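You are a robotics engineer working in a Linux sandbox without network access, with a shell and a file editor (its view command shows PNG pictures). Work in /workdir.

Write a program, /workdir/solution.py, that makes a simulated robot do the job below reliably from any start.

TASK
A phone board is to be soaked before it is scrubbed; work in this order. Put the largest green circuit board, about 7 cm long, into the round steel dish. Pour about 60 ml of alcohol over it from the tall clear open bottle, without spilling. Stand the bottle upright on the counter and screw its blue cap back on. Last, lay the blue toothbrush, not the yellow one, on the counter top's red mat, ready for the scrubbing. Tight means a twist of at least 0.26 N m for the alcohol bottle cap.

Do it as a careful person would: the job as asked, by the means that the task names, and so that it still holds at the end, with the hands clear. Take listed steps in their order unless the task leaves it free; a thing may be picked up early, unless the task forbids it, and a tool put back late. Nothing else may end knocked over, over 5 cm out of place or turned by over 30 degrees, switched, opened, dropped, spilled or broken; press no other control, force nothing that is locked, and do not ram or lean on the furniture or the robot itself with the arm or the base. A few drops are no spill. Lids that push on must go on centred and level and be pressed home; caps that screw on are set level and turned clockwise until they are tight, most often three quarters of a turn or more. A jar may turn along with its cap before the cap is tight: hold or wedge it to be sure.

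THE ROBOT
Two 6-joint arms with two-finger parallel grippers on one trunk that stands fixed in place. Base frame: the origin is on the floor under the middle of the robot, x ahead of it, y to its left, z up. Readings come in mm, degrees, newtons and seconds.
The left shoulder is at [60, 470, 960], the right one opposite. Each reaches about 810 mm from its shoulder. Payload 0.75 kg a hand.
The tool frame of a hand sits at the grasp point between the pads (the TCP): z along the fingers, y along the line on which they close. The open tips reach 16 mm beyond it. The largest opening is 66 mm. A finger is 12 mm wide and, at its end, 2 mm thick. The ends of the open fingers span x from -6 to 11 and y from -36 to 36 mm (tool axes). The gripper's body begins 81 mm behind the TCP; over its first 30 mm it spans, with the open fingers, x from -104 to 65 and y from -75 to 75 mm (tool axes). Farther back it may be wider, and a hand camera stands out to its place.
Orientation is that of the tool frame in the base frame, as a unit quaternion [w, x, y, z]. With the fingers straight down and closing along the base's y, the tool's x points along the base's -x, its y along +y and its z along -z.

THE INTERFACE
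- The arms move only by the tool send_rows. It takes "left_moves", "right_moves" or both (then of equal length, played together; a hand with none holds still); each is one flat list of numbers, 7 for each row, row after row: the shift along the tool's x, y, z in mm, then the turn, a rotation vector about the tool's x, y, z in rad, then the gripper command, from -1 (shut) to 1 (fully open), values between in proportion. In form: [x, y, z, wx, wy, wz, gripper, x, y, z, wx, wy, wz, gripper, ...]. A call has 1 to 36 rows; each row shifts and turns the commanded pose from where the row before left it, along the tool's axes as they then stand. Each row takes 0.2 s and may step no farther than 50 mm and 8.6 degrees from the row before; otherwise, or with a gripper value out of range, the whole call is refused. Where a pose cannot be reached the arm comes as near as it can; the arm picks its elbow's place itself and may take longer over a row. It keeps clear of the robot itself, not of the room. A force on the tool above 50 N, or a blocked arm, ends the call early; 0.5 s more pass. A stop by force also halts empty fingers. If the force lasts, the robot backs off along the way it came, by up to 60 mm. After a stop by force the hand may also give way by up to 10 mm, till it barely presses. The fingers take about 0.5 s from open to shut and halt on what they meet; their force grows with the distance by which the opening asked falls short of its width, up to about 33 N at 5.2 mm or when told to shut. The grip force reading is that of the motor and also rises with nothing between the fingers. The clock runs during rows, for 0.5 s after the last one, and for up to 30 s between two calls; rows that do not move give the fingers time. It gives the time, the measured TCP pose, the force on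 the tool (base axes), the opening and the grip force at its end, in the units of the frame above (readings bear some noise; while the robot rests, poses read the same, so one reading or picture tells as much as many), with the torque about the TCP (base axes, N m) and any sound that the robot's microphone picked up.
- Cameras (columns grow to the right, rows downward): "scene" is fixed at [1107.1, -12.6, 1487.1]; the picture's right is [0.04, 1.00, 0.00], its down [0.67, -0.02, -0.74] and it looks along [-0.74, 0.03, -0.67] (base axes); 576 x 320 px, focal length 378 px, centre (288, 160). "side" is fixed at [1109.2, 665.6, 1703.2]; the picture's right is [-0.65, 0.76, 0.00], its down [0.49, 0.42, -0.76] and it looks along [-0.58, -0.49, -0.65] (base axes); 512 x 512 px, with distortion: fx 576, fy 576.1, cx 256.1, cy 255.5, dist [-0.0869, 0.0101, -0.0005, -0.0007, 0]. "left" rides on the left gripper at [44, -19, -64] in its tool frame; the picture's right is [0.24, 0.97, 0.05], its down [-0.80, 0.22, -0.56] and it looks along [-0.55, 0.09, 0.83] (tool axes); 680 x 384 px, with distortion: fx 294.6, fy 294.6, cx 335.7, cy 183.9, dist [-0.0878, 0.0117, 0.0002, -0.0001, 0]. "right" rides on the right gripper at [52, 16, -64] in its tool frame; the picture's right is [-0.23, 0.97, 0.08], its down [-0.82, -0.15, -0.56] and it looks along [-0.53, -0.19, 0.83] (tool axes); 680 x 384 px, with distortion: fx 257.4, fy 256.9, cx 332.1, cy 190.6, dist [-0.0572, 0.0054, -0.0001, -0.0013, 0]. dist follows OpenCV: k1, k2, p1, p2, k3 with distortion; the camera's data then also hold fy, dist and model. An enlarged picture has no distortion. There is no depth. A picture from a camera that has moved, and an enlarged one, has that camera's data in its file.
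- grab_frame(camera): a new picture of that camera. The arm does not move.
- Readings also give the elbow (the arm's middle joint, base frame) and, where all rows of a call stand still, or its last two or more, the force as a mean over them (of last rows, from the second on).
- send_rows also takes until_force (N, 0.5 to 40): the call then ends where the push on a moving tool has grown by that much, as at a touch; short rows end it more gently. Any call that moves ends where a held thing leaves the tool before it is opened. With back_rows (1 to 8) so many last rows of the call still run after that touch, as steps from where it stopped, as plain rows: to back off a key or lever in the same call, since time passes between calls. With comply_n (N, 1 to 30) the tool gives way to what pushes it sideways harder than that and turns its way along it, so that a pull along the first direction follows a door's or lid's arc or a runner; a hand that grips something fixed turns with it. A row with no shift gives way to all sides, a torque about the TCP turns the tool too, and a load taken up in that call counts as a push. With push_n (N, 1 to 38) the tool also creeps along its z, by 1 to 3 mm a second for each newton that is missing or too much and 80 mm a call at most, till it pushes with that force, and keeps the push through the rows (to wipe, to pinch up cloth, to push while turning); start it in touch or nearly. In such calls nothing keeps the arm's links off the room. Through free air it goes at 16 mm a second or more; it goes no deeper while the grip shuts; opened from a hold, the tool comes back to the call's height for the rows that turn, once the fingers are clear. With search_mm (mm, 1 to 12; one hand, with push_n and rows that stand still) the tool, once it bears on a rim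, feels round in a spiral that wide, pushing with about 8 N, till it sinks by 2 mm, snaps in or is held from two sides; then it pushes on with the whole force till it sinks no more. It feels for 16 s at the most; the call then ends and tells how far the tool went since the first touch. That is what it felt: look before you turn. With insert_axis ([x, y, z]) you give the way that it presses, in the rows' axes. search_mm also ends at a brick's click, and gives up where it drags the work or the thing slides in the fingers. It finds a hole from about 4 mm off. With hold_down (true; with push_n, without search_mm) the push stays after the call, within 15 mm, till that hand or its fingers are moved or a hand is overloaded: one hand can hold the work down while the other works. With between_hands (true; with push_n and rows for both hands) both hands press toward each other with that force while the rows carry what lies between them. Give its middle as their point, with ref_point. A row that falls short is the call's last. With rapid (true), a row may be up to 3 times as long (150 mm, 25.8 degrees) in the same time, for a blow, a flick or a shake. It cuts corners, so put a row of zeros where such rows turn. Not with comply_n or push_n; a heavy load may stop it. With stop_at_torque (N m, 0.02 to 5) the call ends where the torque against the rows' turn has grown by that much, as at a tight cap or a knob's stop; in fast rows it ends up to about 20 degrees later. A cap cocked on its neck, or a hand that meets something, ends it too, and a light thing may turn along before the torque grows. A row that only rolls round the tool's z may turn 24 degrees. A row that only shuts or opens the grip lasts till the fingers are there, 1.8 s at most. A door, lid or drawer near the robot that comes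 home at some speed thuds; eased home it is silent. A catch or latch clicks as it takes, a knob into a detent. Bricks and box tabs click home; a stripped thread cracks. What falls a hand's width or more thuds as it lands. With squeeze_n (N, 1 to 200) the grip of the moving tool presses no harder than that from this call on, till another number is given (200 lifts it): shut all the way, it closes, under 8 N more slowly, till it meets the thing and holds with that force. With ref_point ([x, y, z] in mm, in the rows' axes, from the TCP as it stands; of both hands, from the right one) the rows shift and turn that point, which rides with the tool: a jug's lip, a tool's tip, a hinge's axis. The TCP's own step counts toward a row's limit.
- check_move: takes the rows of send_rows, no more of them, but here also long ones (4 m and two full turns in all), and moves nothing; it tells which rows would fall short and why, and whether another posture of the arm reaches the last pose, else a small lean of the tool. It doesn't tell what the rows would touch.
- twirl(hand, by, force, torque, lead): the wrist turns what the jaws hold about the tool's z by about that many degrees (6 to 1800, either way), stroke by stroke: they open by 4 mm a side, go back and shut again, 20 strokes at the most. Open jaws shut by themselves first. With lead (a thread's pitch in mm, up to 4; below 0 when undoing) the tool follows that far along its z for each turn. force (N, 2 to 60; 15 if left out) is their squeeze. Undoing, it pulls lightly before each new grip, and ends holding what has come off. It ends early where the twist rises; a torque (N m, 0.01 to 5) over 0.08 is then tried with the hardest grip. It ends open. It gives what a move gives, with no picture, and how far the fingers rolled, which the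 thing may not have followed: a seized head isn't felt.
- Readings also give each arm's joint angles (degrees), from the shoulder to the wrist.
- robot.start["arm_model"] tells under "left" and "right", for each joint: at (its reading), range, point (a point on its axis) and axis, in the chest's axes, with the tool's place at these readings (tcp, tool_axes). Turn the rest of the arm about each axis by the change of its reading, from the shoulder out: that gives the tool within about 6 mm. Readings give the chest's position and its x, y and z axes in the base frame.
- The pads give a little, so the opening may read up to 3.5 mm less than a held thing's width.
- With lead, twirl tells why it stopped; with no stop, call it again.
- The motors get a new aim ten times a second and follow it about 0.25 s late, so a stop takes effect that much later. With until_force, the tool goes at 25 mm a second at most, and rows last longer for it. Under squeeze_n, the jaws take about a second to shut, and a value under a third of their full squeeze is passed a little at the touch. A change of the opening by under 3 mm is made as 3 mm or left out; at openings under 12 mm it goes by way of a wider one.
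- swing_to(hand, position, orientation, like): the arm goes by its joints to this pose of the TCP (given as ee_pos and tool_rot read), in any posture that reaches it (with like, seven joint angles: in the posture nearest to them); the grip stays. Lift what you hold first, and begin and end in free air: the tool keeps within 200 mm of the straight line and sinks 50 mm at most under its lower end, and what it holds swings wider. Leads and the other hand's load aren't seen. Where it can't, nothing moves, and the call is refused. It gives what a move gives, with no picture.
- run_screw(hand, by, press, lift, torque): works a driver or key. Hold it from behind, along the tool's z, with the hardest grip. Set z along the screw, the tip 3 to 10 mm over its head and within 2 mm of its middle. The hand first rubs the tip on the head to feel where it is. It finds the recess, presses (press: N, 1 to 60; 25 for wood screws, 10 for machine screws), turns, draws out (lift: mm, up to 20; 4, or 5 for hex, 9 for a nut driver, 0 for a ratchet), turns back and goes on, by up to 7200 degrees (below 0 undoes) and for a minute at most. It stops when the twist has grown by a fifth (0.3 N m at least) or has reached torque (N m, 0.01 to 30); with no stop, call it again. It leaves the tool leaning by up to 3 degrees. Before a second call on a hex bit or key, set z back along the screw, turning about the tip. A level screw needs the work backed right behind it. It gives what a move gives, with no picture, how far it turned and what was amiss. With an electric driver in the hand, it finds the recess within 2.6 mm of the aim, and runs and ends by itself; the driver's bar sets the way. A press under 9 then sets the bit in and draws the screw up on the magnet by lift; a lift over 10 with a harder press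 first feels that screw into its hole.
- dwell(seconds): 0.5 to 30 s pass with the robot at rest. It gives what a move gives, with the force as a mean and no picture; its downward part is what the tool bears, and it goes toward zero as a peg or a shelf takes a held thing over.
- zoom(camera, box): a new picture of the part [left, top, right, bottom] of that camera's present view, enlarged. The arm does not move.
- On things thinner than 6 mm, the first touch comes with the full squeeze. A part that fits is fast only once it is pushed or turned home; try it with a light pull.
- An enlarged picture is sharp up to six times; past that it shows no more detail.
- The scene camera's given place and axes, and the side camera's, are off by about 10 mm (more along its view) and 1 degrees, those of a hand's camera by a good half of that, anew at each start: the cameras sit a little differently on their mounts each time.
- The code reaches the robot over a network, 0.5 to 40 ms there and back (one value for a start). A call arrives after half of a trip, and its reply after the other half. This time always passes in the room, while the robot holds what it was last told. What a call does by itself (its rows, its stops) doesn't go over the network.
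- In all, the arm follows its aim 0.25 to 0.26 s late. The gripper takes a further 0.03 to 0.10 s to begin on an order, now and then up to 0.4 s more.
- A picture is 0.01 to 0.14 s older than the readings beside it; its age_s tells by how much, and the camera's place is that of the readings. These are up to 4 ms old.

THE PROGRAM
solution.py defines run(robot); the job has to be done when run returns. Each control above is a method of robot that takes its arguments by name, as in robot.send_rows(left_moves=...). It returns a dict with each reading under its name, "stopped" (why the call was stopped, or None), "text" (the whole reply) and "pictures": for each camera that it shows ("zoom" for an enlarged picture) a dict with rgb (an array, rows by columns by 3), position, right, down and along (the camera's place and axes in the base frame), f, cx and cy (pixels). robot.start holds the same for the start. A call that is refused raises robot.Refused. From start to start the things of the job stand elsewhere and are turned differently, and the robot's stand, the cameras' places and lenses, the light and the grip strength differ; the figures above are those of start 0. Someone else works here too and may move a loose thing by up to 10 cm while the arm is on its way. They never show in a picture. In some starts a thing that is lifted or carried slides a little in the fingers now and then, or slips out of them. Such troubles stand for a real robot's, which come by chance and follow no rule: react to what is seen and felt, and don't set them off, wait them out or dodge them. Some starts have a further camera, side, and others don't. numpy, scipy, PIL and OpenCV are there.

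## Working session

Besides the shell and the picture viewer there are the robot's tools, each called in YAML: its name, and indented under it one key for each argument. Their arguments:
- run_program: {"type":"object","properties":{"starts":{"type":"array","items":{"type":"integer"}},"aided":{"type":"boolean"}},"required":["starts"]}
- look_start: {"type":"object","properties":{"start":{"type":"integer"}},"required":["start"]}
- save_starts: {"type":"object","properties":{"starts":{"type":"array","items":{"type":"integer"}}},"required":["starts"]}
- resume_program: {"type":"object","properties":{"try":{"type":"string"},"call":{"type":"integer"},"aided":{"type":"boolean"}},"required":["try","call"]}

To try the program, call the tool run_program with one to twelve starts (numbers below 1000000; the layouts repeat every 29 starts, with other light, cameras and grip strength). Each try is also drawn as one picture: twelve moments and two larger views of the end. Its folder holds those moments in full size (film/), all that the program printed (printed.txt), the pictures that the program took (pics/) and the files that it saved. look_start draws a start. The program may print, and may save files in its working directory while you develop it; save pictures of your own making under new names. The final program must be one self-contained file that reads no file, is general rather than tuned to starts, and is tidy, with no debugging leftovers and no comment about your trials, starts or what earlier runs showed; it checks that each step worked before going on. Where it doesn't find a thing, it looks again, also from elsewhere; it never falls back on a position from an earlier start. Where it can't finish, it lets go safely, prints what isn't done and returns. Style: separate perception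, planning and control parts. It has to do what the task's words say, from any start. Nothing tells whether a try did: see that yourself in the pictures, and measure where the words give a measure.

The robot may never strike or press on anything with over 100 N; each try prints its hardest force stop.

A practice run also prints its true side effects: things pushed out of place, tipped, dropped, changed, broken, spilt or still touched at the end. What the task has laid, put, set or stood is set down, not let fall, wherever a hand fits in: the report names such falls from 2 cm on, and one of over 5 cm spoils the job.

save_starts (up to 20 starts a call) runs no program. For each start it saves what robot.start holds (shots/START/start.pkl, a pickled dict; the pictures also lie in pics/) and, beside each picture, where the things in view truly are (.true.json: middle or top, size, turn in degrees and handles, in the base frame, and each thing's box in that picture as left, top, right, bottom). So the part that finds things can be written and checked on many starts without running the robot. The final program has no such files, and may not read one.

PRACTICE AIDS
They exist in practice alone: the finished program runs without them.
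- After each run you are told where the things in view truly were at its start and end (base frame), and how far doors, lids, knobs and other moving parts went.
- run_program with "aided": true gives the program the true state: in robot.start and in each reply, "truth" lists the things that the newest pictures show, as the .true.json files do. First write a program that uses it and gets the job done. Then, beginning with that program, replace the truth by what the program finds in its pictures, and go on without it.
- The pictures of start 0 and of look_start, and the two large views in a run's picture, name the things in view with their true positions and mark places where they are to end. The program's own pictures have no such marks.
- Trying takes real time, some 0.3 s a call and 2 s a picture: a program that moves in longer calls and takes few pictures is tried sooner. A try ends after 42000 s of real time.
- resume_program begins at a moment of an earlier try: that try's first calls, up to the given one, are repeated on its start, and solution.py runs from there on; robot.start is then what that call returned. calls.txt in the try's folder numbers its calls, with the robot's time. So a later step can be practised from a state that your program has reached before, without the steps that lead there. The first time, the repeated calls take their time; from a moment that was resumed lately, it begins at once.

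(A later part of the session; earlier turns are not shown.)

```bash
cd /workdir && python3 -c "
import json,pickle
for s in range(20):
    d=pickle.load(open(f'shots/{s}/start.pkl','rb'))
    print('---',s, list(d['pictures'].keys()), d['left_ee_pos'], d['right_ee_pos'], d['chest position'], d['pictures']['scene']['position'])
    t=json.load(open(f'shots/{s}/pics/000_scene.true.json'))
    t = t if isinstance(t,list) else t.get('things',t)
    for o in t:
        print('   ',o)
" | cut -c1-260
```

```text
--- 0 ['scene', 'right', 'left', 'side'] [284.4, 59.5, 1098.9] [317.8, -156.2, 1035.5] [0.1, 0.2, 960.0] [1107.1  -12.6 1487.1]
    {'name': 'donor board', 'centre': [444.0, 333.0, 784.0], 'size': [68.0, 43.0, 4.0], 'yaw': -119.0, 'tilt': 0, 'foot_top_z': [782.0, 786.0], 'box': [393, 166, 421, 183]}
    {'name': 'steel wash dish', 'centre': [511.0, -4.0, 803.0], 'size': [100.0, 98.0, 42.0], 'yaw': 31.0, 'tilt': 0, 'foot_top_z': [782.0, 825.0], 'box': [255, 171, 298, 212]}
    {'name': 'alcohol bottle', 'centre': [395.0, -82.0, 856.0], 'size': [58.0, 58.0, 148.0], 'yaw': 21.0, 'tilt': 0, 'foot_top_z': [782.0, 930.0], 'box': [231, 119, 257, 173]}
    {'name': 'repair counter', 'top': [699.0, 156.0, 782.0], 'size': [1444.0, 693.0], 'yaw': 94.0, 'box': [0, 129, 576, 320]}
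    {'name': 'old toothbrush', 'centre': [413.0, -293.0, 789.0], 'size': [184.0, 16.0, 14.0], 'yaw': -108.0, 'tilt': 0, 'foot_top_z': [782.0, 797.0], 'box': [130, 164, 196, 181]}
    {'name': 'red heat mat', 'top': [659.0, -93.0, 784.0], 'size': [200.0, 96.0], 'yaw': 96.0, 'box': [181, 226, 293, 295]}
    {'name': 'alcohol bottle cap', 'centre': [436.0, -152.0, 790.0], 'size': [30.0, 30.0, 16.0], 'yaw': 58.0, 'tilt': 0, 'foot_top_z': [782.0, 798.0], 'box': [211, 169, 223, 182]}
    {'name': 'dispenser dish', 'centre': [697.0, -317.0, 881.0], 'handles': [[697.0, -317.0, 882.0]], 'moves': 'slides', 'axis': [0.0, 0.0, -1.0], 'now': -0.0, 'shut_open': [0.0, 5.0], 'box': [95, 236, 119, 256]}
--- 1 ['scene', 'right', 'left', 'side'] [329.1, 131.5, 1036.7] [312.7, -167.2, 1113.4] [0.1, -0.0, 959.9] [1020.8  124.9 1482.7]
    {'name': 'donor board', 'centre': [438.0, 235.0, 785.0], 'size': [68.0, 43.0, 4.0], 'yaw': 117.0, 'tilt': 0, 'foot_top_z': [783.0, 786.0], 'box': [421, 257, 457, 280]}
    {'name': 'steel wash dish', 'centre': [388.0, 133.0, 804.0], 'size': [100.0, 98.0, 42.0], 'yaw': 37.0, 'tilt': 0, 'foot_top_z': [783.0, 825.0], 'box': [368, 206, 419, 254]}
    {'name': 'alcohol bottle', 'centre': [375.0, -55.0, 857.0], 'size': [58.0, 58.0, 148.0], 'yaw': 100.0, 'tilt': 0, 'foot_top_z': [783.0, 931.0], 'box': [292, 160, 320, 222]}
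    {'name': 'repair counter', 'top': [637.0, 100.0, 783.0], 'size': [1444.0, 693.0], 'yaw': 85.0, 'box': [0, 128, 576, 320]}
    {'name': 'old toothbrush', 'centre': [435.0, -432.0, 790.0], 'size': [184.0, 16.0, 14.0], 'yaw': -89.0, 'tilt': 0, 'foot_top_z': [783.0, 797.0], 'box': [107, 186, 178, 204]}
    {'name': 'red heat mat', 'top': [553.0, -133.0, 785.0], 'size': [200.0, 96.0], 'yaw': 86.0, 'box': [172, 233, 303, 320]}
    {'name': 'alcohol bottle cap', 'centre': [333.0, -186.0, 791.0], 'size': [30.0, 30.0, 16.0], 'yaw': 134.0, 'tilt': 0, 'foot_top_z': [783.0, 799.0], 'box': [250, 180, 263, 193]}
    {'name': 'black glue cap', 'centre': [556.0, 103.0, 795.0], 'size': [13.0, 13.0, 24.0], 'yaw': -95.0, 'tilt': 83, 'foot_top_z': [787.0, 803.0], 'box': [354, 292, 369, 301]}
    {'name': 'black glue tube', 'centre': [552.0, 60.0, 790.0], 'size': [18.0, 24.0, 101.0], 'yaw': -95.0, 'tilt': 83, 'foot_top_z': [774.0, 805.0], 'box': [311, 279, 355, 300]}
    {'name': 'clear glue cap', 'centre': [590.0, 100.0, 795.0], 'size': [13.0, 13.0, 24.0], 'yaw': -95.0, 'tilt': 83, 'foot_top_z': [787.0, 803.0], 'box': [348, 308, 363, 318]}
    {'name': 'hex screwdriver', 'centre': [632.0, 73.0, 834.0], 'size': [9.0, 9.0, 95.0], 'yaw': 85.0, 'tilt': 2, 'foot_top_z': [787.0, 882.0], 'box': [334, 298, 341, 320]}
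    {'name': 'clear glue tube', 'centre': [587.0, 57.0, 790.0], 'size': [18.0, 24.0, 101.0], 'yaw': -95.0, 'tilt': 83, 'foot_top_z': [774.0, 805.0], 'box': [305, 294, 349, 316]}
    {'name': 'tripoint screwdriver', 'centre': [633.0, 54.0, 834.0], 'size': [9.0, 9.0, 95.0], 'yaw': 85.0, 'tilt': 2, 'foot_top_z': [787.0, 882.0], 'box': [322, 297, 330, 320]}
    {'name': 'star screwdriver', 'centre': [631.0, 33.0, 834.0], 'size': [9.0, 9.0, 95.0], 'yaw': 85.0, 'tilt': 2, 'foot_top_z': [787.0, 882.0], 'box': [310, 293, 317, 317]}
    {'name': 'screen warmer plug', 'centre': [608.0, 272.0, 816.0], 'size': [36.0, 54.0, 43.0], 'yaw': 85.0, 'tilt': 0, 'foot_top_z': [794.0, 837.0]}
    {'name': 'cross screwdriver', 'centre': [626.0, 9.0, 834.0], 'size': [9.0, 9.0, 95.0], 'yaw': 85.0, 'tilt': 2, 'foot_top_z': [787.0, 882.0], 'box': [297, 285, 303, 313]}
--- 2 ['scene', 'right', 'left', 'side'] [341.0, 94.8, 1030.4] [322.8, -146.4, 1031.4] [-0.2, -0.1, 960.0] [ 747.   386.2 1720.8]
    {'name': 'donor board', 'centre': [347.0, 354.0, 779.0], 'size': [68.0, 43.0, 4.0], 'yaw': 123.0, 'tilt': 0, 'foot_top_z': [777.0, 781.0], 'box': [379, 264, 410, 285]}
    {'name': 'steel wash dish', 'centre': [450.0, 104.0, 799.0], 'size': [100.0, 98.0, 42.0], 'yaw': 74.0, 'tilt': 0, 'foot_top_z': [777.0, 820.0], 'box': [254, 214, 299, 260]}
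    {'name': 'alcohol bottle', 'centre': [417.0, -85.0, 851.0], 'size': [58.0, 58.0, 148.0], 'yaw': -177.0, 'tilt': 0, 'foot_top_z': [777.0, 925.0], 'box': [210, 149, 239, 196]}
    {'name': 'repair counter', 'top': [646.0, 172.0, 778.0], 'size': [1444.0, 693.0], 'yaw': 94.0, 'box': [0, 75, 533, 320]}
    {'name': 'old toothbrush', 'centre': [467.0, -425.0, 785.0], 'size': [184.0, 16.0, 14.0], 'yaw': -110.0, 'tilt': 0, 'foot_top_z': [777.0, 792.0], 'box': [112, 107, 137, 155]}
    {'name': 'red heat mat', 'top': [611.0, -74.0, 779.0], 'size': [200.0, 96.0], 'yaw': 94.0, 'box': [115, 206, 223, 302]}
    {'name': 'alcohol bottle cap', 'centre': [401.0, -155.0, 785.0], 'size': [30.0, 30.0, 16.0], 'yaw': 63.0, 'tilt': 0, 'foot_top_z': [777.0, 793.0], 'box': [206, 160, 214, 173]}
    {'name': 'black glue cap', 'centre': [565.0, 160.0, 789.0], 'size': [12.0, 12.0, 23.0], 'yaw': -86.0, 'tilt': 83, 'foot_top_z': [781.0, 797.0], 'box': [256, 288, 267, 298]}
    {'name': 'black glue tube', 'centre': [568.0, 119.0, 784.0], 'size': [17.0, 23.0, 96.0], 'yaw': -86.0, 'tilt': 83, 'foot_top_z': [769.0, 799.0], 'box': [227, 269, 259, 293]}
    {'name': 'clear glue cap', 'centre': [600.0, 162.0, 789.0], 'size': [12.0, 12.0, 23.0], 'yaw': -86.0, 'tilt': 83, 'foot_top_z': [781.0, 797.0], 'box': [246, 302, 257, 312]}
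    {'name': 'clear glue tube', 'centre': [603.0, 122.0, 784.0], 'size': [17.0, 23.0, 96.0], 'yaw': -86.0, 'tilt': 83, 'foot_top_z': [769.0, 799.0], 'box': [217, 281, 249, 307]}
    {'name': 'hex screwdriver', 'centre': [645.0, 144.0, 828.0], 'size': [9.0, 9.0, 93.0], 'yaw': 94.0, 'tilt': 2, 'foot_top_z': [781.0, 875.0], 'box': [223, 305, 232, 320]}
    {'name': 'tripoint screwdriver', 'centre': [649.0, 126.0, 828.0], 'size': [9.0, 9.0, 93.0], 'yaw': 94.0, 'tilt': 2, 'foot_top_z': [781.0, 875.0], 'box': [215, 302, 224, 314]}
    {'name': 'cross screwdriver', 'centre': [650.0, 82.0, 828.0], 'size': [9.0, 9.0, 93.0], 'yaw': 94.0, 'tilt': 2, 'foot_top_z': [781.0, 875.0], 'box': [198, 286, 207, 302]}
    {'name': 'star screwdriver', 'centre': [651.0, 103.0, 828.0], 'size': [9.0, 9.0, 93.0], 'yaw': 94.0, 'tilt': 2, 'foot_top_z': [781.0, 875.0], 'box': [205, 294, 215, 308]}
    {'name': 'screwdriver block', 'centre': [649.0, 114.0, 797.0], 'size': [88.0, 30.0, 38.0], 'yaw': 94.0, 'tilt': 0, 'foot_top_z': [777.0, 816.0], 'box': [197, 290, 240, 320]}
--- 3 ['scene', 'right', 'left', 'side'] [270.7, 103.1, 1075.0] [278.5, -80.7, 1085.8] [-0.0, 0.2, 960.0] [1020.1  -20.1 1411.9]
    {'name': 'donor board', 'centre': [277.0, 267.0, 776.0], 'size': [68.0, 43.0, 4.0], 'yaw': 163.0, 'tilt': 0, 'foot_top_z': [774.0, 778.0], 'box': [365, 154, 382, 170]}
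    {'name': 'steel wash dish', 'centre': [344.0, 123.0, 795.0], 'size': [100.0, 98.0, 42.0], 'yaw': 56.0, 'tilt': 0, 'foot_top_z': [774.0, 816.0], 'box': [307, 157, 347, 193]}
    {'name': 'alcohol bottle', 'centre': [479.0, -58.0, 848.0], 'size': [58.0, 58.0, 148.0], 'yaw': 166.0, 'tilt': 0, 'foot_top_z': [774.0, 922.0], 'box': [240, 177, 269, 235]}
    {'name': 'repair counter', 'top': [616.0, 217.0, 774.0], 'size': [1444.0, 693.0], 'yaw': 96.0, 'box': [12, 131, 576, 320]}
    {'name': 'old toothbrush', 'centre': [425.0, -191.0, 781.0], 'size': [184.0, 16.0, 14.0], 'yaw': -153.0, 'tilt': 0, 'foot_top_z': [774.0, 788.0], 'box': [188, 188, 218, 238]}
    {'name': 'red heat mat', 'top': [584.0, -32.0, 775.0], 'size': [200.0, 96.0], 'yaw': 99.0, 'box': [215, 234, 331, 309]}
    {'name': 'alcohol bottle cap', 'centre': [358.0, -105.0, 782.0], 'size': [30.0, 30.0, 16.0], 'yaw': 149.0, 'tilt': 0, 'foot_top_z': [774.0, 790.0], 'box': [232, 182, 245, 195]}
    {'name': 'black glue tube', 'centre': [539.0, 162.0, 780.0], 'size': [17.0, 22.0, 93.0], 'yaw': -84.0, 'tilt': 83, 'foot_top_z': [766.0, 794.0], 'box': [335, 233, 370, 248]}
    {'name': 'black glue cap', 'centre': [535.0, 201.0, 785.0], 'size': [12.0, 12.0, 22.0], 'yaw': -84.0, 'tilt': 83, 'foot_top_z': [777.0, 792.0], 'box': [368, 233, 380, 239]}
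    {'name': 'star screwdriver', 'centre': [620.0, 148.0, 828.0], 'size': [10.0, 10.0, 100.0], 'yaw': 96.0, 'tilt': 2, 'foot_top_z': [778.0, 878.0], 'box': [358, 238, 367, 264]}
    {'name': 'cross screwdriver', 'centre': [622.0, 124.0, 828.0], 'size': [10.0, 10.0, 100.0], 'yaw': 96.0, 'tilt': 2, 'foot_top_z': [777.0, 878.0], 'box': [347, 240, 354, 266]}
    {'name': 'hex screwdriver', 'centre': [616.0, 191.0, 828.0], 'size': [10.0, 10.0, 100.0], 'yaw': 96.0, 'tilt': 2, 'foot_top_z': [777.0, 878.0], 'box': [380, 235, 388, 260]}
    {'name': 'clear glue tube', 'centre': [574.0, 166.0, 780.0], 'size': [17.0, 22.0, 93.0], 'yaw': -84.0, 'tilt': 83, 'foot_top_z': [766.0, 794.0], 'box': [339, 245, 373, 257]}
    {'name': 'tripoint screwdriver', 'centre': [620.0, 172.0, 828.0], 'size': [10.0, 10.0, 100.0], 'yaw': 96.0, 'tilt': 2, 'foot_top_z': [777.0, 878.0], 'box': [370, 239, 380, 262]}
    {'name': 'clear glue cap', 'centre': [570.0, 205.0, 785.0], 'size': [12.0, 12.0, 22.0], 'yaw': -84.0, 'tilt': 83, 'foot_top_z': [777.0, 792.0]}
    {'name': 'dispenser dish', 'centre': [636.0, -257.0, 872.0], 'handles': [[636.0, -257.0, 873.0]], 'moves': 'slides', 'axis': [0.0, 0.0, -1.0], 'now': -0.0, 'shut_open': [0.0, 5.0], 'box': [128, 253, 153, 273]}
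--- 4 ['scene', 'right', 'left', 'side'] [283.6, 64.3, 1089.8] [366.7, -201.0, 1036.1] [-0.0, 0.0, 960.0] [1053.9   -8.3 1466.4]
    {'name': 'donor board', 'centre': [450.0, 180.0, 784.0], 'size': [68.0, 43.0, 4.0], 'yaw': -161.0, 'tilt': 0, 'foot_top_z': [782.0, 786.0], 'box': [415, 231, 447, 257]}
    {'name': 'steel wash dish', 'centre': [454.0, 6.0, 803.0], 'size': [100.0, 98.0, 42.0], 'yaw': 53.0, 'tilt': 0, 'foot_top_z': [782.0, 825.0], 'box': [323, 201, 372, 248]}
    {'name': 'alcohol bottle', 'centre': [373.0, -103.0, 856.0], 'size': [58.0, 58.0, 148.0], 'yaw': -159.0, 'tilt': 0, 'foot_top_z': [782.0, 930.0], 'box': [287, 144, 315, 207]}
    {'name': 'repair counter', 'top': [681.0, 102.0, 782.0], 'size': [1444.0, 693.0], 'yaw': 85.0, 'box': [18, 142, 576, 320]}
    {'name': 'old toothbrush', 'centre': [487.0, -399.0, 789.0], 'size': [184.0, 16.0, 14.0], 'yaw': -115.0, 'tilt': 0, 'foot_top_z': [782.0, 797.0], 'box': [128, 197, 187, 237]}
    {'name': 'red heat mat', 'top': [604.0, -133.0, 784.0], 'size': [200.0, 96.0], 'yaw': 86.0, 'box': [194, 248, 328, 320]}
    {'name': 'alcohol bottle cap', 'centre': [389.0, -180.0, 790.0], 'size': [30.0, 30.0, 16.0], 'yaw': 41.0, 'tilt': 0, 'foot_top_z': [782.0, 798.0], 'box': [259, 189, 272, 203]}
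    {'name': 'dispenser dish', 'centre': [609.0, -361.0, 881.0], 'handles': [[609.0, -361.0, 882.0]], 'moves': 'slides', 'axis': [0.0, 0.0, -1.0], 'now': -0.0, 'shut_open': [0.0, 5.0], 'box': [125, 222, 150, 241]}
    {'name': 'alcohol dispenser', 'centre': [609.0, -361.0, 827.0], 'size': [62.0, 62.0, 90.0], 'yaw': 126.0, 'tilt': 0, 'foot_top_z': [782.0, 872.0], 'box': [124, 230, 166, 280]}
    {'name': 'flux tub lid', 'centre': [653.0, -293.0, 812.0], 'size': [50.0, 50.0, 11.0], 'yaw': 85.0, 'tilt': 0, 'foot_top_z': [807.0, 818.0], 'box': [156, 268, 186, 296]}
    {'name': 'flux tub', 'centre': [653.0, -293.0, 798.0], 'size': [52.0, 52.0, 32.0], 'yaw': 85.0, 'tilt': 0, 'foot_top_z': [782.0, 814.0], 'box': [157, 278, 188, 303]}
    {'name': 'toothbrush', 'centre': [665.0, -139.0, 791.0], 'size': [184.0, 16.0, 14.0], 'yaw': 87.0, 'tilt': 0, 'foot_top_z': [784.0, 798.0], 'box': [205, 293, 305, 320]}
    {'name': 'hot-air station plug', 'centre': [595.0, -453.0, 815.0], 'size': [36.0, 54.0, 43.0], 'yaw': 85.0, 'tilt': 0, 'foot_top_z': [794.0, 837.0], 'box': [91, 225, 119, 251]}
    {'name': 'cross screwdriver', 'centre': [670.0, 8.0, 838.0], 'size': [10.0, 10.0, 104.0], 'yaw': 85.0, 'tilt': 2, 'foot_top_z': [786.0, 891.0], 'box': [336, 289, 345, 319]}
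    {'name': 'black glue tube', 'centre': [596.0, 62.0, 790.0], 'size': [19.0, 26.0, 107.0], 'yaw': -95.0, 'tilt': 83, 'foot_top_z': [773.0, 806.0], 'box': [341, 283, 389, 301]}
    {'name': 'star screwdriver', 'centre': [672.0, 33.0, 839.0], 'size': [10.0, 10.0, 104.0], 'yaw': 85.0, 'tilt': 2, 'foot_top_z': [786.0, 891.0], 'box': [351, 293, 362, 320]}
--- 5 ['scene', 'right', 'left', 'side'] [284.4, 58.7, 1077.5] [292.7, -199.8, 1141.2] [-0.0, -0.0, 959.9] [ 868.9 -579.9 1597.9]
    {'name': 'donor board', 'centre': [453.0, 247.0, 775.0], 'size': [68.0, 43.0, 4.0], 'yaw': 62.0, 'tilt': 0, 'foot_top_z': [773.0, 777.0], 'box': [346, 96, 364, 108]}
    {'name': 'steel wash dish', 'centre': [458.0, -1.0, 794.0], 'size': [100.0, 98.0, 42.0], 'yaw': -87.0, 'tilt': 0, 'foot_top_z': [773.0, 816.0], 'box': [299, 122, 331, 152]}
    {'name': 'alcohol bottle', 'centre': [445.0, -112.0, 847.0], 'size': [58.0, 58.0, 148.0], 'yaw': 131.0, 'tilt': 0, 'foot_top_z': [773.0, 921.0], 'box': [278, 124, 298, 166]}
    {'name': 'repair counter', 'top': [706.0, 27.0, 773.0], 'size': [1444.0, 693.0], 'yaw': 86.0, 'box': [89, 35, 576, 320]}
    {'name': 'old toothbrush', 'centre': [562.0, -422.0, 780.0], 'size': [184.0, 16.0, 14.0], 'yaw': -87.0, 'tilt': 0, 'foot_top_z': [773.0, 787.0], 'box': [215, 226, 266, 282]}
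    {'name': 'red heat mat', 'top': [638.0, -212.0, 775.0], 'size': [200.0, 96.0], 'yaw': 86.0, 'box': [274, 183, 362, 264]}
    {'name': 'alcohol bottle cap', 'centre': [419.0, -258.0, 781.0], 'size': [30.0, 30.0, 16.0], 'yaw': 118.0, 'tilt': 0, 'foot_top_z': [773.0, 789.0], 'box': [243, 177, 254, 188]}
    {'name': 'black glue cap', 'centre': [625.0, 25.0, 785.0], 'size': [12.0, 12.0, 23.0], 'yaw': -94.0, 'tilt': 83, 'foot_top_z': [777.0, 792.0]}
--- 6 ['scene', 'right', 'left', 'side'] [336.8, 109.8, 1039.8] [306.5, -177.9, 1071.2] [-0.1, 0.1, 960.0] [ 895.7 -246.5 1588.2]
    {'name': 'donor board', 'centre': [338.0, 303.0, 788.0], 'size': [68.0, 43.0, 4.0], 'yaw': -3.0, 'tilt': 0, 'foot_top_z': [786.0, 789.0], 'box': [344, 121, 364, 136]}
    {'name': 'steel wash dish', 'centre': [350.0, 53.0, 807.0], 'size': [100.0, 98.0, 42.0], 'yaw': -69.0, 'tilt': 0, 'foot_top_z': [786.0, 828.0], 'box': [274, 138, 307, 169]}
    {'name': 'alcohol bottle', 'centre': [395.0, -61.0, 860.0], 'size': [58.0, 58.0, 148.0], 'yaw': -174.0, 'tilt': 0, 'foot_top_z': [786.0, 934.0], 'box': [251, 151, 274, 190]}
    {'name': 'repair counter', 'top': [639.0, 144.0, 786.0], 'size': [1444.0, 693.0], 'yaw': 94.0, 'box': [57, 66, 576, 320]}
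< truncated lines 92-228 >
...ross screwdriver', 'centre': [633.0, 23.0, 838.0], 'size': [9.0, 9.0, 92.0], 'yaw': 92.0, 'tilt': 2, 'foot_top_z': [791.0, 884.0], 'box': [136, 222, 143, 243]}
    {'name': 'hot-air station plug', 'centre': [609.0, -448.0, 820.0], 'size': [36.0, 54.0, 43.0], 'yaw': 92.0, 'tilt': 0, 'foot_top_z': [799.0, 842.0], 'box': [113, 103, 125, 116]}
    {'name': 'black glue tube', 'centre': [554.0, 64.0, 794.0], 'size': [17.0, 23.0, 96.0], 'yaw': -88.0, 'tilt': 83, 'foot_top_z': [780.0, 809.0], 'box': [188, 245, 213, 278]}
    {'name': 'black glue cap', 'centre': [552.0, 104.0, 799.0], 'size': [12.0, 12.0, 23.0], 'yaw': -88.0, 'tilt': 83, 'foot_top_z': [792.0, 807.0], 'box': [205, 272, 216, 286]}
--- 15 ['scene', 'right', 'left', 'side'] [344.8, 79.0, 1032.8] [339.5, -244.6, 1072.5] [-0.0, 0.3, 960.0] [ 946.4  -98.3 1669. ]
    {'name': 'donor board', 'centre': [473.0, 249.0, 782.0], 'size': [68.0, 43.0, 4.0], 'yaw': -53.0, 'tilt': 0, 'foot_top_z': [780.0, 783.0], 'box': [408, 181, 435, 207]}
    {'name': 'steel wash dish', 'centre': [394.0, -22.0, 801.0], 'size': [100.0, 98.0, 42.0], 'yaw': -47.0, 'tilt': 0, 'foot_top_z': [780.0, 822.0], 'box': [289, 143, 329, 183]}
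    {'name': 'alcohol bottle', 'centre': [489.0, -159.0, 854.0], 'size': [58.0, 58.0, 148.0], 'yaw': 66.0, 'tilt': 0, 'foot_top_z': [780.0, 928.0], 'box': [238, 165, 266, 213]}
    {'name': 'repair counter', 'top': [704.0, 105.0, 780.0], 'size': [1444.0, 693.0], 'yaw': 87.0, 'box': [24, 146, 576, 320]}
    {'name': 'old toothbrush', 'centre': [472.0, -413.0, 787.0], 'size': [184.0, 16.0, 14.0], 'yaw': -119.0, 'tilt': 0, 'foot_top_z': [780.0, 794.0], 'box': [118, 182, 180, 216]}
    {'name': 'red heat mat', 'top': [617.0, -140.0, 782.0], 'size': [200.0, 96.0], 'yaw': 91.0, 'box': [210, 229, 313, 290]}
    {'name': 'alcohol bottle cap', 'centre': [421.0, -173.0, 788.0], 'size': [30.0, 30.0, 16.0], 'yaw': 57.0, 'tilt': 0, 'foot_top_z': [780.0, 796.0]}
    {'name': 'black glue cap', 'centre': [622.0, 101.0, 791.0], 'size': [12.0, 12.0, 23.0], 'yaw': -93.0, 'tilt': 83, 'foot_top_z': [784.0, 799.0], 'box': [365, 248, 375, 254]}
    {'name': 'black glue tube', 'centre': [621.0, 62.0, 786.0], 'size': [17.0, 23.0, 95.0], 'yaw': -93.0, 'tilt': 83, 'foot_top_z': [772.0, 801.0], 'box': [330, 247, 365, 257]}
    {'name': 'dispenser dish', 'centre': [651.0, -361.0, 878.0], 'handles': [[651.0, -361.0, 880.0]], 'moves': 'slides', 'axis': [0.0, 0.0, -1.0], 'now': -0.0, 'shut_open': [0.0, 5.0], 'box': [136, 243, 157, 264]}
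    {'name': 'clear glue cap', 'centre': [657.0, 100.0, 791.0], 'size': [12.0, 12.0, 23.0], 'yaw': -93.0, 'tilt': 83, 'foot_top_z': [784.0, 799.0], 'box': [366, 264, 377, 269]}
    {'name': 'clear glue tube', 'centre': [656.0, 60.0, 786.0], 'size': [17.0, 23.0, 95.0], 'yaw': -93.0, 'tilt': 83, 'foot_top_z': [772.0, 801.0], 'box': [331, 262, 367, 273]}
    {'name': 'hex screwdriver', 'centre': [696.0, 106.0, 834.0], 'size': [10.0, 10.0, 100.0], 'yaw': 91.0, 'tilt': 2, 'foot_top_z': [784.0, 884.0], 'box': [377, 266, 389, 283]}
    {'name': 'tripoint screwdriver', 'centre': [700.0, 83.0, 834.0], 'size': [10.0, 10.0, 100.0], 'yaw': 91.0, 'tilt': 2, 'foot_top_z': [784.0, 884.0], 'box': [366, 270, 378, 284]}
    {'name': 'cross screwdriver', 'centre': [698.0, 36.0, 834.0], 'size': [10.0, 10.0, 100.0], 'yaw': 91.0, 'tilt': 2, 'foot_top_z': [784.0, 884.0], 'box': [344, 268, 352, 285]}
    {'name': 'star screwdriver', 'centre': [700.0, 58.0, 834.0], 'size': [10.0, 10.0, 100.0], 'yaw': 91.0, 'tilt': 2, 'foot_top_z': [784.0, 884.0], 'box': [355, 270, 364, 284]}
--- 16 ['scene', 'right', 'left', 'side'] [301.7, 187.2, 1111.8] [280.3, -76.8, 1089.6] [0.1, -0.0, 960.2] [ 830.2  510.8 1483.8]
    {'name': 'donor board', 'centre': [315.0, 348.0, 785.0], 'size': [68.0, 43.0, 4.0], 'yaw': -30.0, 'tilt': 0, 'foot_top_z': [783.0, 787.0], 'box': [384, 261, 421, 288]}
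    {'name': 'steel wash dish', 'centre': [431.0, 157.0, 805.0], 'size': [100.0, 98.0, 42.0], 'yaw': 53.0, 'tilt': 0, 'foot_top_z': [783.0, 826.0], 'box': [258, 227, 310, 280]}
    {'name': 'alcohol bottle', 'centre': [365.0, -9.0, 857.0], 'size': [58.0, 58.0, 148.0], 'yaw': -32.0, 'tilt': 0, 'foot_top_z': [783.0, 931.0], 'box': [229, 151, 259, 213]}
    {'name': 'repair counter', 'top': [620.0, 237.0, 784.0], 'size': [1444.0, 693.0], 'yaw': 96.0, 'box': [0, 116, 575, 320]}
    {'name': 'old toothbrush', 'centre': [415.0, -211.0, 791.0], 'size': [184.0, 16.0, 14.0], 'yaw': 143.0, 'tilt': 0, 'foot_top_z': [783.0, 798.0], 'box': [130, 170, 209, 185]}
    {'name': 'red heat mat', 'top': [565.0, -15.0, 785.0], 'size': [200.0, 96.0], 'yaw': 83.0, 'box': [112, 217, 229, 320]}
    {'name': 'alcohol bottle cap', 'centre': [387.0, -99.0, 791.0], 'size': [30.0, 30.0, 16.0], 'yaw': 93.0, 'tilt': 0, 'foot_top_z': [783.0, 799.0], 'box': [204, 183, 218, 197]}
    {'name': 'black glue cap', 'centre': [539.0, 224.0, 796.0], 'size': [13.0, 13.0, 25.0], 'yaw': -84.0, 'tilt': 83, 'foot_top_z': [788.0, 804.0], 'box': [267, 310, 281, 320]}
    {'name': 'black glue tube', 'centre': [544.0, 182.0, 790.0], 'size': [18.0, 25.0, 102.0], 'yaw': -84.0, 'tilt': 83, 'foot_top_z': [775.0, 806.0], 'box': [229, 290, 270, 318]}
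    {'name': 'hex screwdriver', 'centre': [620.0, 213.0, 840.0], 'size': [10.0, 10.0, 104.0], 'yaw': 96.0, 'tilt': 2, 'foot_top_z': [788.0, 892.0], 'box': [228, 312, 236, 320]}
    {'name': 'star screwdriver', 'centre': [625.0, 168.0, 840.0], 'size': [10.0, 10.0, 104.0], 'yaw': 96.0, 'tilt': 2, 'foot_top_z': [788.0, 892.0], 'box': [206, 299, 215, 320]}
    {'name': 'tripoint screwdriver', 'centre': [625.0, 192.0, 840.0], 'size': [10.0, 10.0, 104.0], 'yaw': 96.0, 'tilt': 2, 'foot_top_z': [788.0, 892.0], 'box': [216, 309, 224, 320]}
    {'name': 'clear glue cap', 'centre': [574.0, 228.0, 796.0], 'size': [13.0, 13.0, 25.0], 'yaw': -84.0, 'tilt': 83, 'foot_top_z': [788.0, 804.0]}
    {'name': 'cross screwdriver', 'centre': [628.0, 143.0, 840.0], 'size': [10.0, 10.0, 104.0], 'yaw': 96.0, 'tilt': 2, 'foot_top_z': [788.0, 892.0], 'box': [193, 291, 205, 320]}
    {'name': 'clear glue tube', 'centre': [579.0, 186.0, 790.0], 'size': [18.0, 25.0, 102.0], 'yaw': -84.0, 'tilt': 83, 'foot_top_z': [775.0, 806.0], 'box': [216, 305, 250, 320]}
    {'name': 'screen warmer plug', 'centre': [557.0, 400.0, 816.0], 'size': [36.0, 54.0, 43.0], 'yaw': 96.0, 'tilt': 0, 'foot_top_z': [795.0, 838.0]}
--- 17 ['scene', 'right', 'left', 'side'] [345.1, 81.4, 1041.1] [289.8, -203.7, 1115.7] [0.0, -0.1, 960.2] [ 609.8 -590.7 1569.1]
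    {'name': 'donor board', 'centre': [425.0, 243.0, 790.0], 'size': [68.0, 43.0, 4.0], 'yaw': -52.0, 'tilt': 0, 'foot_top_z': [788.0, 791.0], 'box': [320, 113, 336, 125]}
    {'name': 'steel wash dish', 'centre': [452.0, 136.0, 809.0], 'size': [100.0, 98.0, 42.0], 'yaw': 118.0, 'tilt': 0, 'foot_top_z': [788.0, 830.0], 'box': [312, 122, 341, 150]}
    {'name': 'alcohol bottle', 'centre': [489.0, -182.0, 862.0], 'size': [58.0, 58.0, 148.0], 'yaw': 95.0, 'tilt': 0, 'foot_top_z': [788.0, 936.0], 'box': [295, 187, 317, 226]}
    {'name': 'repair counter', 'top': [684.0, 68.0, 788.0], 'size': [1444.0, 693.0], 'yaw': 86.0, 'box': [164, 41, 518, 320]}
    {'name': 'old toothbrush', 'centre': [484.0, -361.0, 795.0], 'size': [184.0, 16.0, 14.0], 'yaw': 172.0, 'tilt': 0, 'foot_top_z': [788.0, 802.0], 'box': [249, 256, 311, 295]}
    {'name': 'red heat mat', 'top': [604.0, -170.0, 790.0], 'size': [200.0, 96.0], 'yaw': 85.0, 'box': [311, 192, 381, 275]}
    {'name': 'alcohol bottle cap', 'centre': [376.0, -218.0, 796.0], 'size': [30.0, 30.0, 16.0], 'yaw': 35.0, 'tilt': 0, 'foot_top_z': [788.0, 804.0], 'box': [259, 209, 269, 220]}
    {'name': 'black glue cap', 'centre': [602.0, 67.0, 799.0], 'size': [12.0, 12.0, 23.0], 'yaw': -94.0, 'tilt': 83, 'foot_top_z': [792.0, 807.0]}
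    {'name': 'black glue tube', 'centre': [599.0, 28.0, 794.0], 'size': [17.0, 23.0, 95.0], 'yaw': -94.0, 'tilt': 83, 'foot_top_z': [780.0, 809.0], 'box': [351, 167, 365, 188]}
    {'name': 'clear glue cap', 'centre': [637.0, 65.0, 799.0], 'size': [12.0, 12.0, 23.0], 'yaw': -94.0, 'tilt': 83, 'foot_top_z': [792.0, 807.0]}
    {'name': 'clear glue tube', 'centre': [634.0, 25.0, 794.0], 'size': [17.0, 23.0, 95.0], 'yaw': -94.0, 'tilt': 83, 'foot_top_z': [780.0, 809.0], 'box': [362, 171, 375, 192]}
    {'name': 'hex screwdriver', 'centre': [679.0, 43.0, 842.0], 'size': [10.0, 10.0, 100.0], 'yaw': 86.0, 'tilt': 2, 'foot_top_z': [792.0, 892.0], 'box': [387, 158, 395, 173]}
    {'name': 'tripoint screwdriver', 'centre': [681.0, 23.0, 842.0], 'size': [10.0, 10.0, 100.0], 'yaw': 86.0, 'tilt': 2, 'foot_top_z': [792.0, 892.0]}
    {'name': 'star screwdriver', 'centre': [679.0, 1.0, 842.0], 'size': [10.0, 10.0, 100.0], 'yaw': 86.0, 'tilt': 2, 'foot_top_z': [792.0, 892.0], 'box': [386, 169, 393, 184]}
    {'name': 'cross screwdriver', 'centre': [674.0, -24.0, 842.0], 'size': [10.0, 10.0, 100.0], 'yaw': 86.0, 'tilt': 2, 'foot_top_z': [792.0, 892.0], 'box': [381, 175, 389, 190]}
    {'name': 'screen warmer plug', 'centre': [652.0, 240.0, 821.0], 'size': [36.0, 54.0, 43.0], 'yaw': 86.0, 'tilt': 0, 'foot_top_z': [799.0, 842.0], 'box': [382, 121, 400, 133]}
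--- 18 ['scene', 'right', 'left', 'side'] [342.3, 91.8, 1033.6] [361.6, -210.3, 1061.3] [-0.0, 0.1, 960.1] [1033.9  321.2 1365.6]
    {'name': 'donor board', 'centre': [357.0, 161.0, 783.0], 'size': [68.0, 43.0, 4.0], 'yaw': -128.0, 'tilt': 0, 'foot_top_z': [781.0, 785.0], 'box': [371, 220, 406, 243]}
    {'name': 'steel wash dish', 'centre': [430.0, 68.0, 803.0], 'size': [100.0, 98.0, 42.0], 'yaw': 3.0, 'tilt': 0, 'foot_top_z': [781.0, 824.0], 'box': [305, 203, 358, 252]}
    {'name': 'alcohol bottle', 'centre': [482.0, -121.0, 855.0], 'size': [58.0, 58.0, 148.0], 'yaw': 88.0, 'tilt': 0, 'foot_top_z': [781.0, 929.0], 'box': [217, 158, 249, 228]}
    {'name': 'repair counter', 'top': [678.0, 128.0, 782.0], 'size': [1444.0, 693.0], 'yaw': 94.0, 'box': [0, 135, 576, 320]}
    {'name': 'old toothbrush', 'centre': [573.0, -284.0, 789.0], 'size': [184.0, 16.0, 14.0], 'yaw': -89.0, 'tilt': 0, 'foot_top_z': [781.0, 796.0], 'box': [112, 203, 179, 234]}
    {'name': 'red heat mat', 'top': [638.0, -110.0, 783.0], 'size': [200.0, 96.0], 'yaw': 98.0, 'box': [110, 236, 257, 320]}
    {'name': 'alcohol bottle cap', 'centre': [429.0, -185.0, 789.0], 'size': [30.0, 30.0, 16.0], 'yaw': 132.0, 'tilt': 0, 'foot_top_z': [781.0, 797.0]}
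    {'name': 'black glue cap', 'centre': [597.0, 114.0, 793.0], 'size': [12.0, 12.0, 22.0], 'yaw': -86.0, 'tilt': 83, 'foot_top_z': [785.0, 800.0], 'box': [304, 297, 319, 306]}
    {'name': 'black glue tube', 'centre': [600.0, 75.0, 788.0], 'size': [17.0, 22.0, 93.0], 'yaw': -86.0, 'tilt': 83, 'foot_top_z': [774.0, 802.0], 'box': [265, 284, 305, 305]}
    {'name': 'clear glue cap', 'centre': [632.0, 117.0, 793.0], 'size': [12.0, 12.0, 22.0], 'yaw': -86.0, 'tilt': 83, 'foot_top_z': [785.0, 800.0], 'box': [294, 313, 310, 320]}
    {'name': 'clear glue tube', 'centre': [635.0, 78.0, 788.0], 'size': [17.0, 22.0, 93.0], 'yaw': -86.0, 'tilt': 83, 'foot_top_z': [774.0, 802.0], 'box': [255, 299, 296, 320]}
    {'name': 'hex screwdriver', 'centre': [679.0, 105.0, 836.0], 'size': [10.0, 10.0, 100.0], 'yaw': 94.0, 'tilt': 2, 'foot_top_z': [785.0, 886.0], 'box': [276, 294, 284, 320]}
    {'name': 'tripoint screwdriver', 'centre': [681.0, 83.0, 836.0], 'size': [10.0, 10.0, 100.0], 'yaw': 94.0, 'tilt': 2, 'foot_top_z': [785.0, 886.0], 'box': [262, 289, 269, 320]}
    {'name': 'star screwdriver', 'centre': [683.0, 58.0, 836.0], 'size': [10.0, 10.0, 100.0], 'yaw': 94.0, 'tilt': 2, 'foot_top_z': [785.0, 886.0], 'box': [245, 282, 255, 317]}
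    {'name': 'cross screwdriver', 'centre': [682.0, 36.0, 836.0], 'size': [10.0, 10.0, 100.0], 'yaw': 94.0, 'tilt': 2, 'foot_top_z': [785.0, 886.0], 'box': [235, 275, 243, 311]}
    {'name': 'dispenser dish', 'centre': [687.0, -348.0, 880.0], 'handles': [[687.0, -348.0, 881.0]], 'moves': 'slides', 'axis': [0.0, 0.0, -1.0], 'now': -0.0, 'shut_open': [0.0, 5.0], 'box': [49, 191, 74, 207]}
--- 19 ['scene', 'right', 'left', 'side'] [347.5, 71.6, 1031.1] [313.9, -165.0, 1112.2] [0.1, -0.2, 959.7] [ 917.6  -88.  1619.7]
    {'name': 'donor board', 'centre': [374.0, 221.0, 781.0], 'size': [68.0, 43.0, 4.0], 'yaw': -13.0, 'tilt': 0, 'foot_top_z': [779.0, 783.0], 'box': [395, 156, 413, 180]}
    {'name': 'steel wash dish', 'centre': [457.0, 26.0, 800.0], 'size': [100.0, 98.0, 42.0], 'yaw': -141.0, 'tilt': 0, 'foot_top_z': [779.0, 822.0], 'box': [308, 175, 353, 219]}
    {'name': 'alcohol bottle', 'centre': [477.0, -84.0, 853.0], 'size': [58.0, 58.0, 148.0], 'yaw': 176.0, 'tilt': 0, 'foot_top_z': [779.0, 927.0], 'box': [268, 175, 296, 224]}
    {'name': 'repair counter', 'top': [634.0, 129.0, 779.0], 'size': [1444.0, 693.0], 'yaw': 89.0, 'box': [29, 126, 576, 320]}
    {'name': 'old toothbrush', 'centre': [354.0, -338.0, 786.0], 'size': [184.0, 16.0, 14.0], 'yaw': -129.0, 'tilt': 0, 'foot_top_z': [779.0, 793.0], 'box': [150, 156, 205, 194]}
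    {'name': 'red heat mat', 'top': [580.0, -113.0, 781.0], 'size': [200.0, 96.0], 'yaw': 89.0, 'box': [219, 231, 327, 295]}
    {'name': 'black glue tube', 'centre': [552.0, 83.0, 786.0], 'size': [19.0, 26.0, 107.0], 'yaw': -91.0, 'tilt': 83, 'foot_top_z': [770.0, 803.0], 'box': [336, 232, 376, 245]}
    {'name': 'black glue cap', 'centre': [553.0, 128.0, 792.0], 'size': [14.0, 14.0, 26.0], 'yaw': -91.0, 'tilt': 83, 'foot_top_z': [784.0, 801.0], 'box': [375, 232, 388, 239]}
    {'name': 'alcohol bottle cap', 'centre': [355.0, -176.0, 787.0], 'size': [30.0, 30.0, 16.0], 'yaw': 126.0, 'tilt': 0, 'foot_top_z': [779.0, 795.0], 'box': [236, 163, 249, 177]}
    {'name': 'star screwdriver', 'centre': [631.0, 61.0, 831.0], 'size': [9.0, 9.0, 97.0], 'yaw': 89.0, 'tilt': 2, 'foot_top_z': [783.0, 880.0], 'box': [356, 252, 365, 270]}
    {'name': 'tripoint screwdriver', 'centre': [631.0, 83.0, 831.0], 'size': [9.0, 9.0, 97.0], 'yaw': 89.0, 'tilt': 2, 'foot_top_z': [783.0, 880.0], 'box': [367, 252, 377, 269]}
    {'name': 'clear glue tube', 'centre': [587.0, 82.0, 786.0], 'size': [19.0, 26.0, 107.0], 'yaw': -91.0, 'tilt': 83, 'foot_top_z': [770.0, 803.0], 'box': [338, 246, 379, 261]}
    {'name': 'hex screwdriver', 'centre': [631.0, 102.0, 831.0], 'size': [9.0, 9.0, 97.0], 'yaw': 89.0, 'tilt': 2, 'foot_top_z': [783.0, 880.0], 'box': [377, 251, 386, 269]}
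    {'name': 'cross screwdriver', 'centre': [631.0, 37.0, 831.0], 'size': [9.0, 9.0, 97.0], 'yaw': 89.0, 'tilt': 2, 'foot_top_z': [783.0, 880.0], 'box': [345, 253, 352, 271]}
    {'name': 'clear glue cap', 'centre': [588.0, 127.0, 792.0], 'size': [14.0, 14.0, 26.0], 'yaw': -91.0, 'tilt': 83, 'foot_top_z': [784.0, 801.0], 'box': [378, 247, 391, 254]}
    {'name': 'screwdriver block', 'centre': [632.0, 71.0, 799.0], 'size': [91.0, 32.0, 39.0], 'yaw': 89.0, 'tilt': 0, 'foot_top_z': [779.0, 819.0], 'box': [339, 259, 387, 283]}
```

save_starts:
  starts: [20,21,22,23,24,25,26,27,28,29,30,31,32,33,34,35,36,37,38,39]

```text
shots/20: start.pkl, pics/000_scene.true.json, pics/000_right.true.json, pics/000_left.true.json, pics/000_side.true.json
shots/21: start.pkl, pics/000_scene.true.json, pics/000_right.true.json, pics/000_left.true.json, pics/000_side.true.json
shots/22: start.pkl, pics/000_scene.true.json, pics/000_right.true.json, pics/000_left.true.json, pics/000_side.true.json
shots/23: start.pkl, pics/000_scene.true.json, pics/000_right.true.json, pics/000_left.true.json, pics/000_side.true.json
shots/24: start.pkl, pics/000_scene.true.json, pics/000_right.true.json, pics/000_left.true.json, pics/000_side.true.json
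shots/25: start.pkl, pics/000_scene.true.json, pics/000_right.true.json, pics/000_left.true.json, pics/000_side.true.json
shots/26: start.pkl, pics/000_scene.true.json, pics/000_right.true.json, pics/000_left.true.json, pics/000_side.true.json
shots/27: start.pkl, pics/000_scene.true.json, pics/000_right.true.json, pics/000_left.true.json, pics/000_side.true.json
shots/28: start.pkl, pics/000_scene.true.json, pics/000_right.true.json, pics/000_left.true.json, pics/000_side.true.json
shots/29: start.pkl, pics/000_scene.true.json, pics/000_right.true.json, pics/000_left.true.json, pics/000_side.true.json
shots/30: start.pkl, pics/000_scene.true.json, pics/000_right.true.json, pics/000_left.true.json, pics/000_side.true.json
shots/31: start.pkl, pics/000_scene.true.json, pics/000_right.true.json, pics/000_left.true.json, pics/000_side.true.json
shots/32: start.pkl, pics/000_scene.true.json, pics/000_right.true.json, pics/000_left.true.json, pics/000_side.true.json
shots/33: start.pkl, pics/000_scene.true.json, pics/000_right.true.json, pics/000_left.true.json, pics/000_side.true.json
shots/34: start.pkl, pics/000_scene.true.json, pics/000_right.true.json, pics/000_left.true.json, pics/000_side.true.json
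shots/35: start.pkl, pics/000_scene.true.json, pics/000_right.true.json, pics/000_left.true.json, pics/000_side.true.json
shots/36: start.pkl, pics/000_scene.true.json, pics/000_right.true.json, pics/000_left.true.json, pics/000_side.true.json
shots/37: start.pkl, pics/000_scene.true.json, pics/000_right.true.json, pics/000_left.true.json, pics/000_side.true.json
shots/38: start.pkl, pics/000_scene.true.json, pics/000_right.true.json, pics/000_left.true.json, pics/000_side.true.json
shots/39: start.pkl, pics/000_scene.true.json, pics/000_right.true.json, pics/000_left.true.json, pics/000_side.true.json
```

```bash
cd /workdir && mkdir -p dev tmp && python3 -c "
import json,pickle,numpy as np,cv2
ims=[]
for s in range(12):
    d=pickle.load(open(f'shots/{s}/start.pkl','rb'))
    im=d['pictures']['scene']['rgb'][:,:,::-1].copy()
    cv2.putText(im,str(s),(5,20),0,0.7,(0,255,255),2)
    ims.append(im)
cv2.imwrite('tmp/m.png',np.vstack([np.hstack(ims[i*3:i*3+3]) for i in range(4)]))
"
```

```text
(no output)
```

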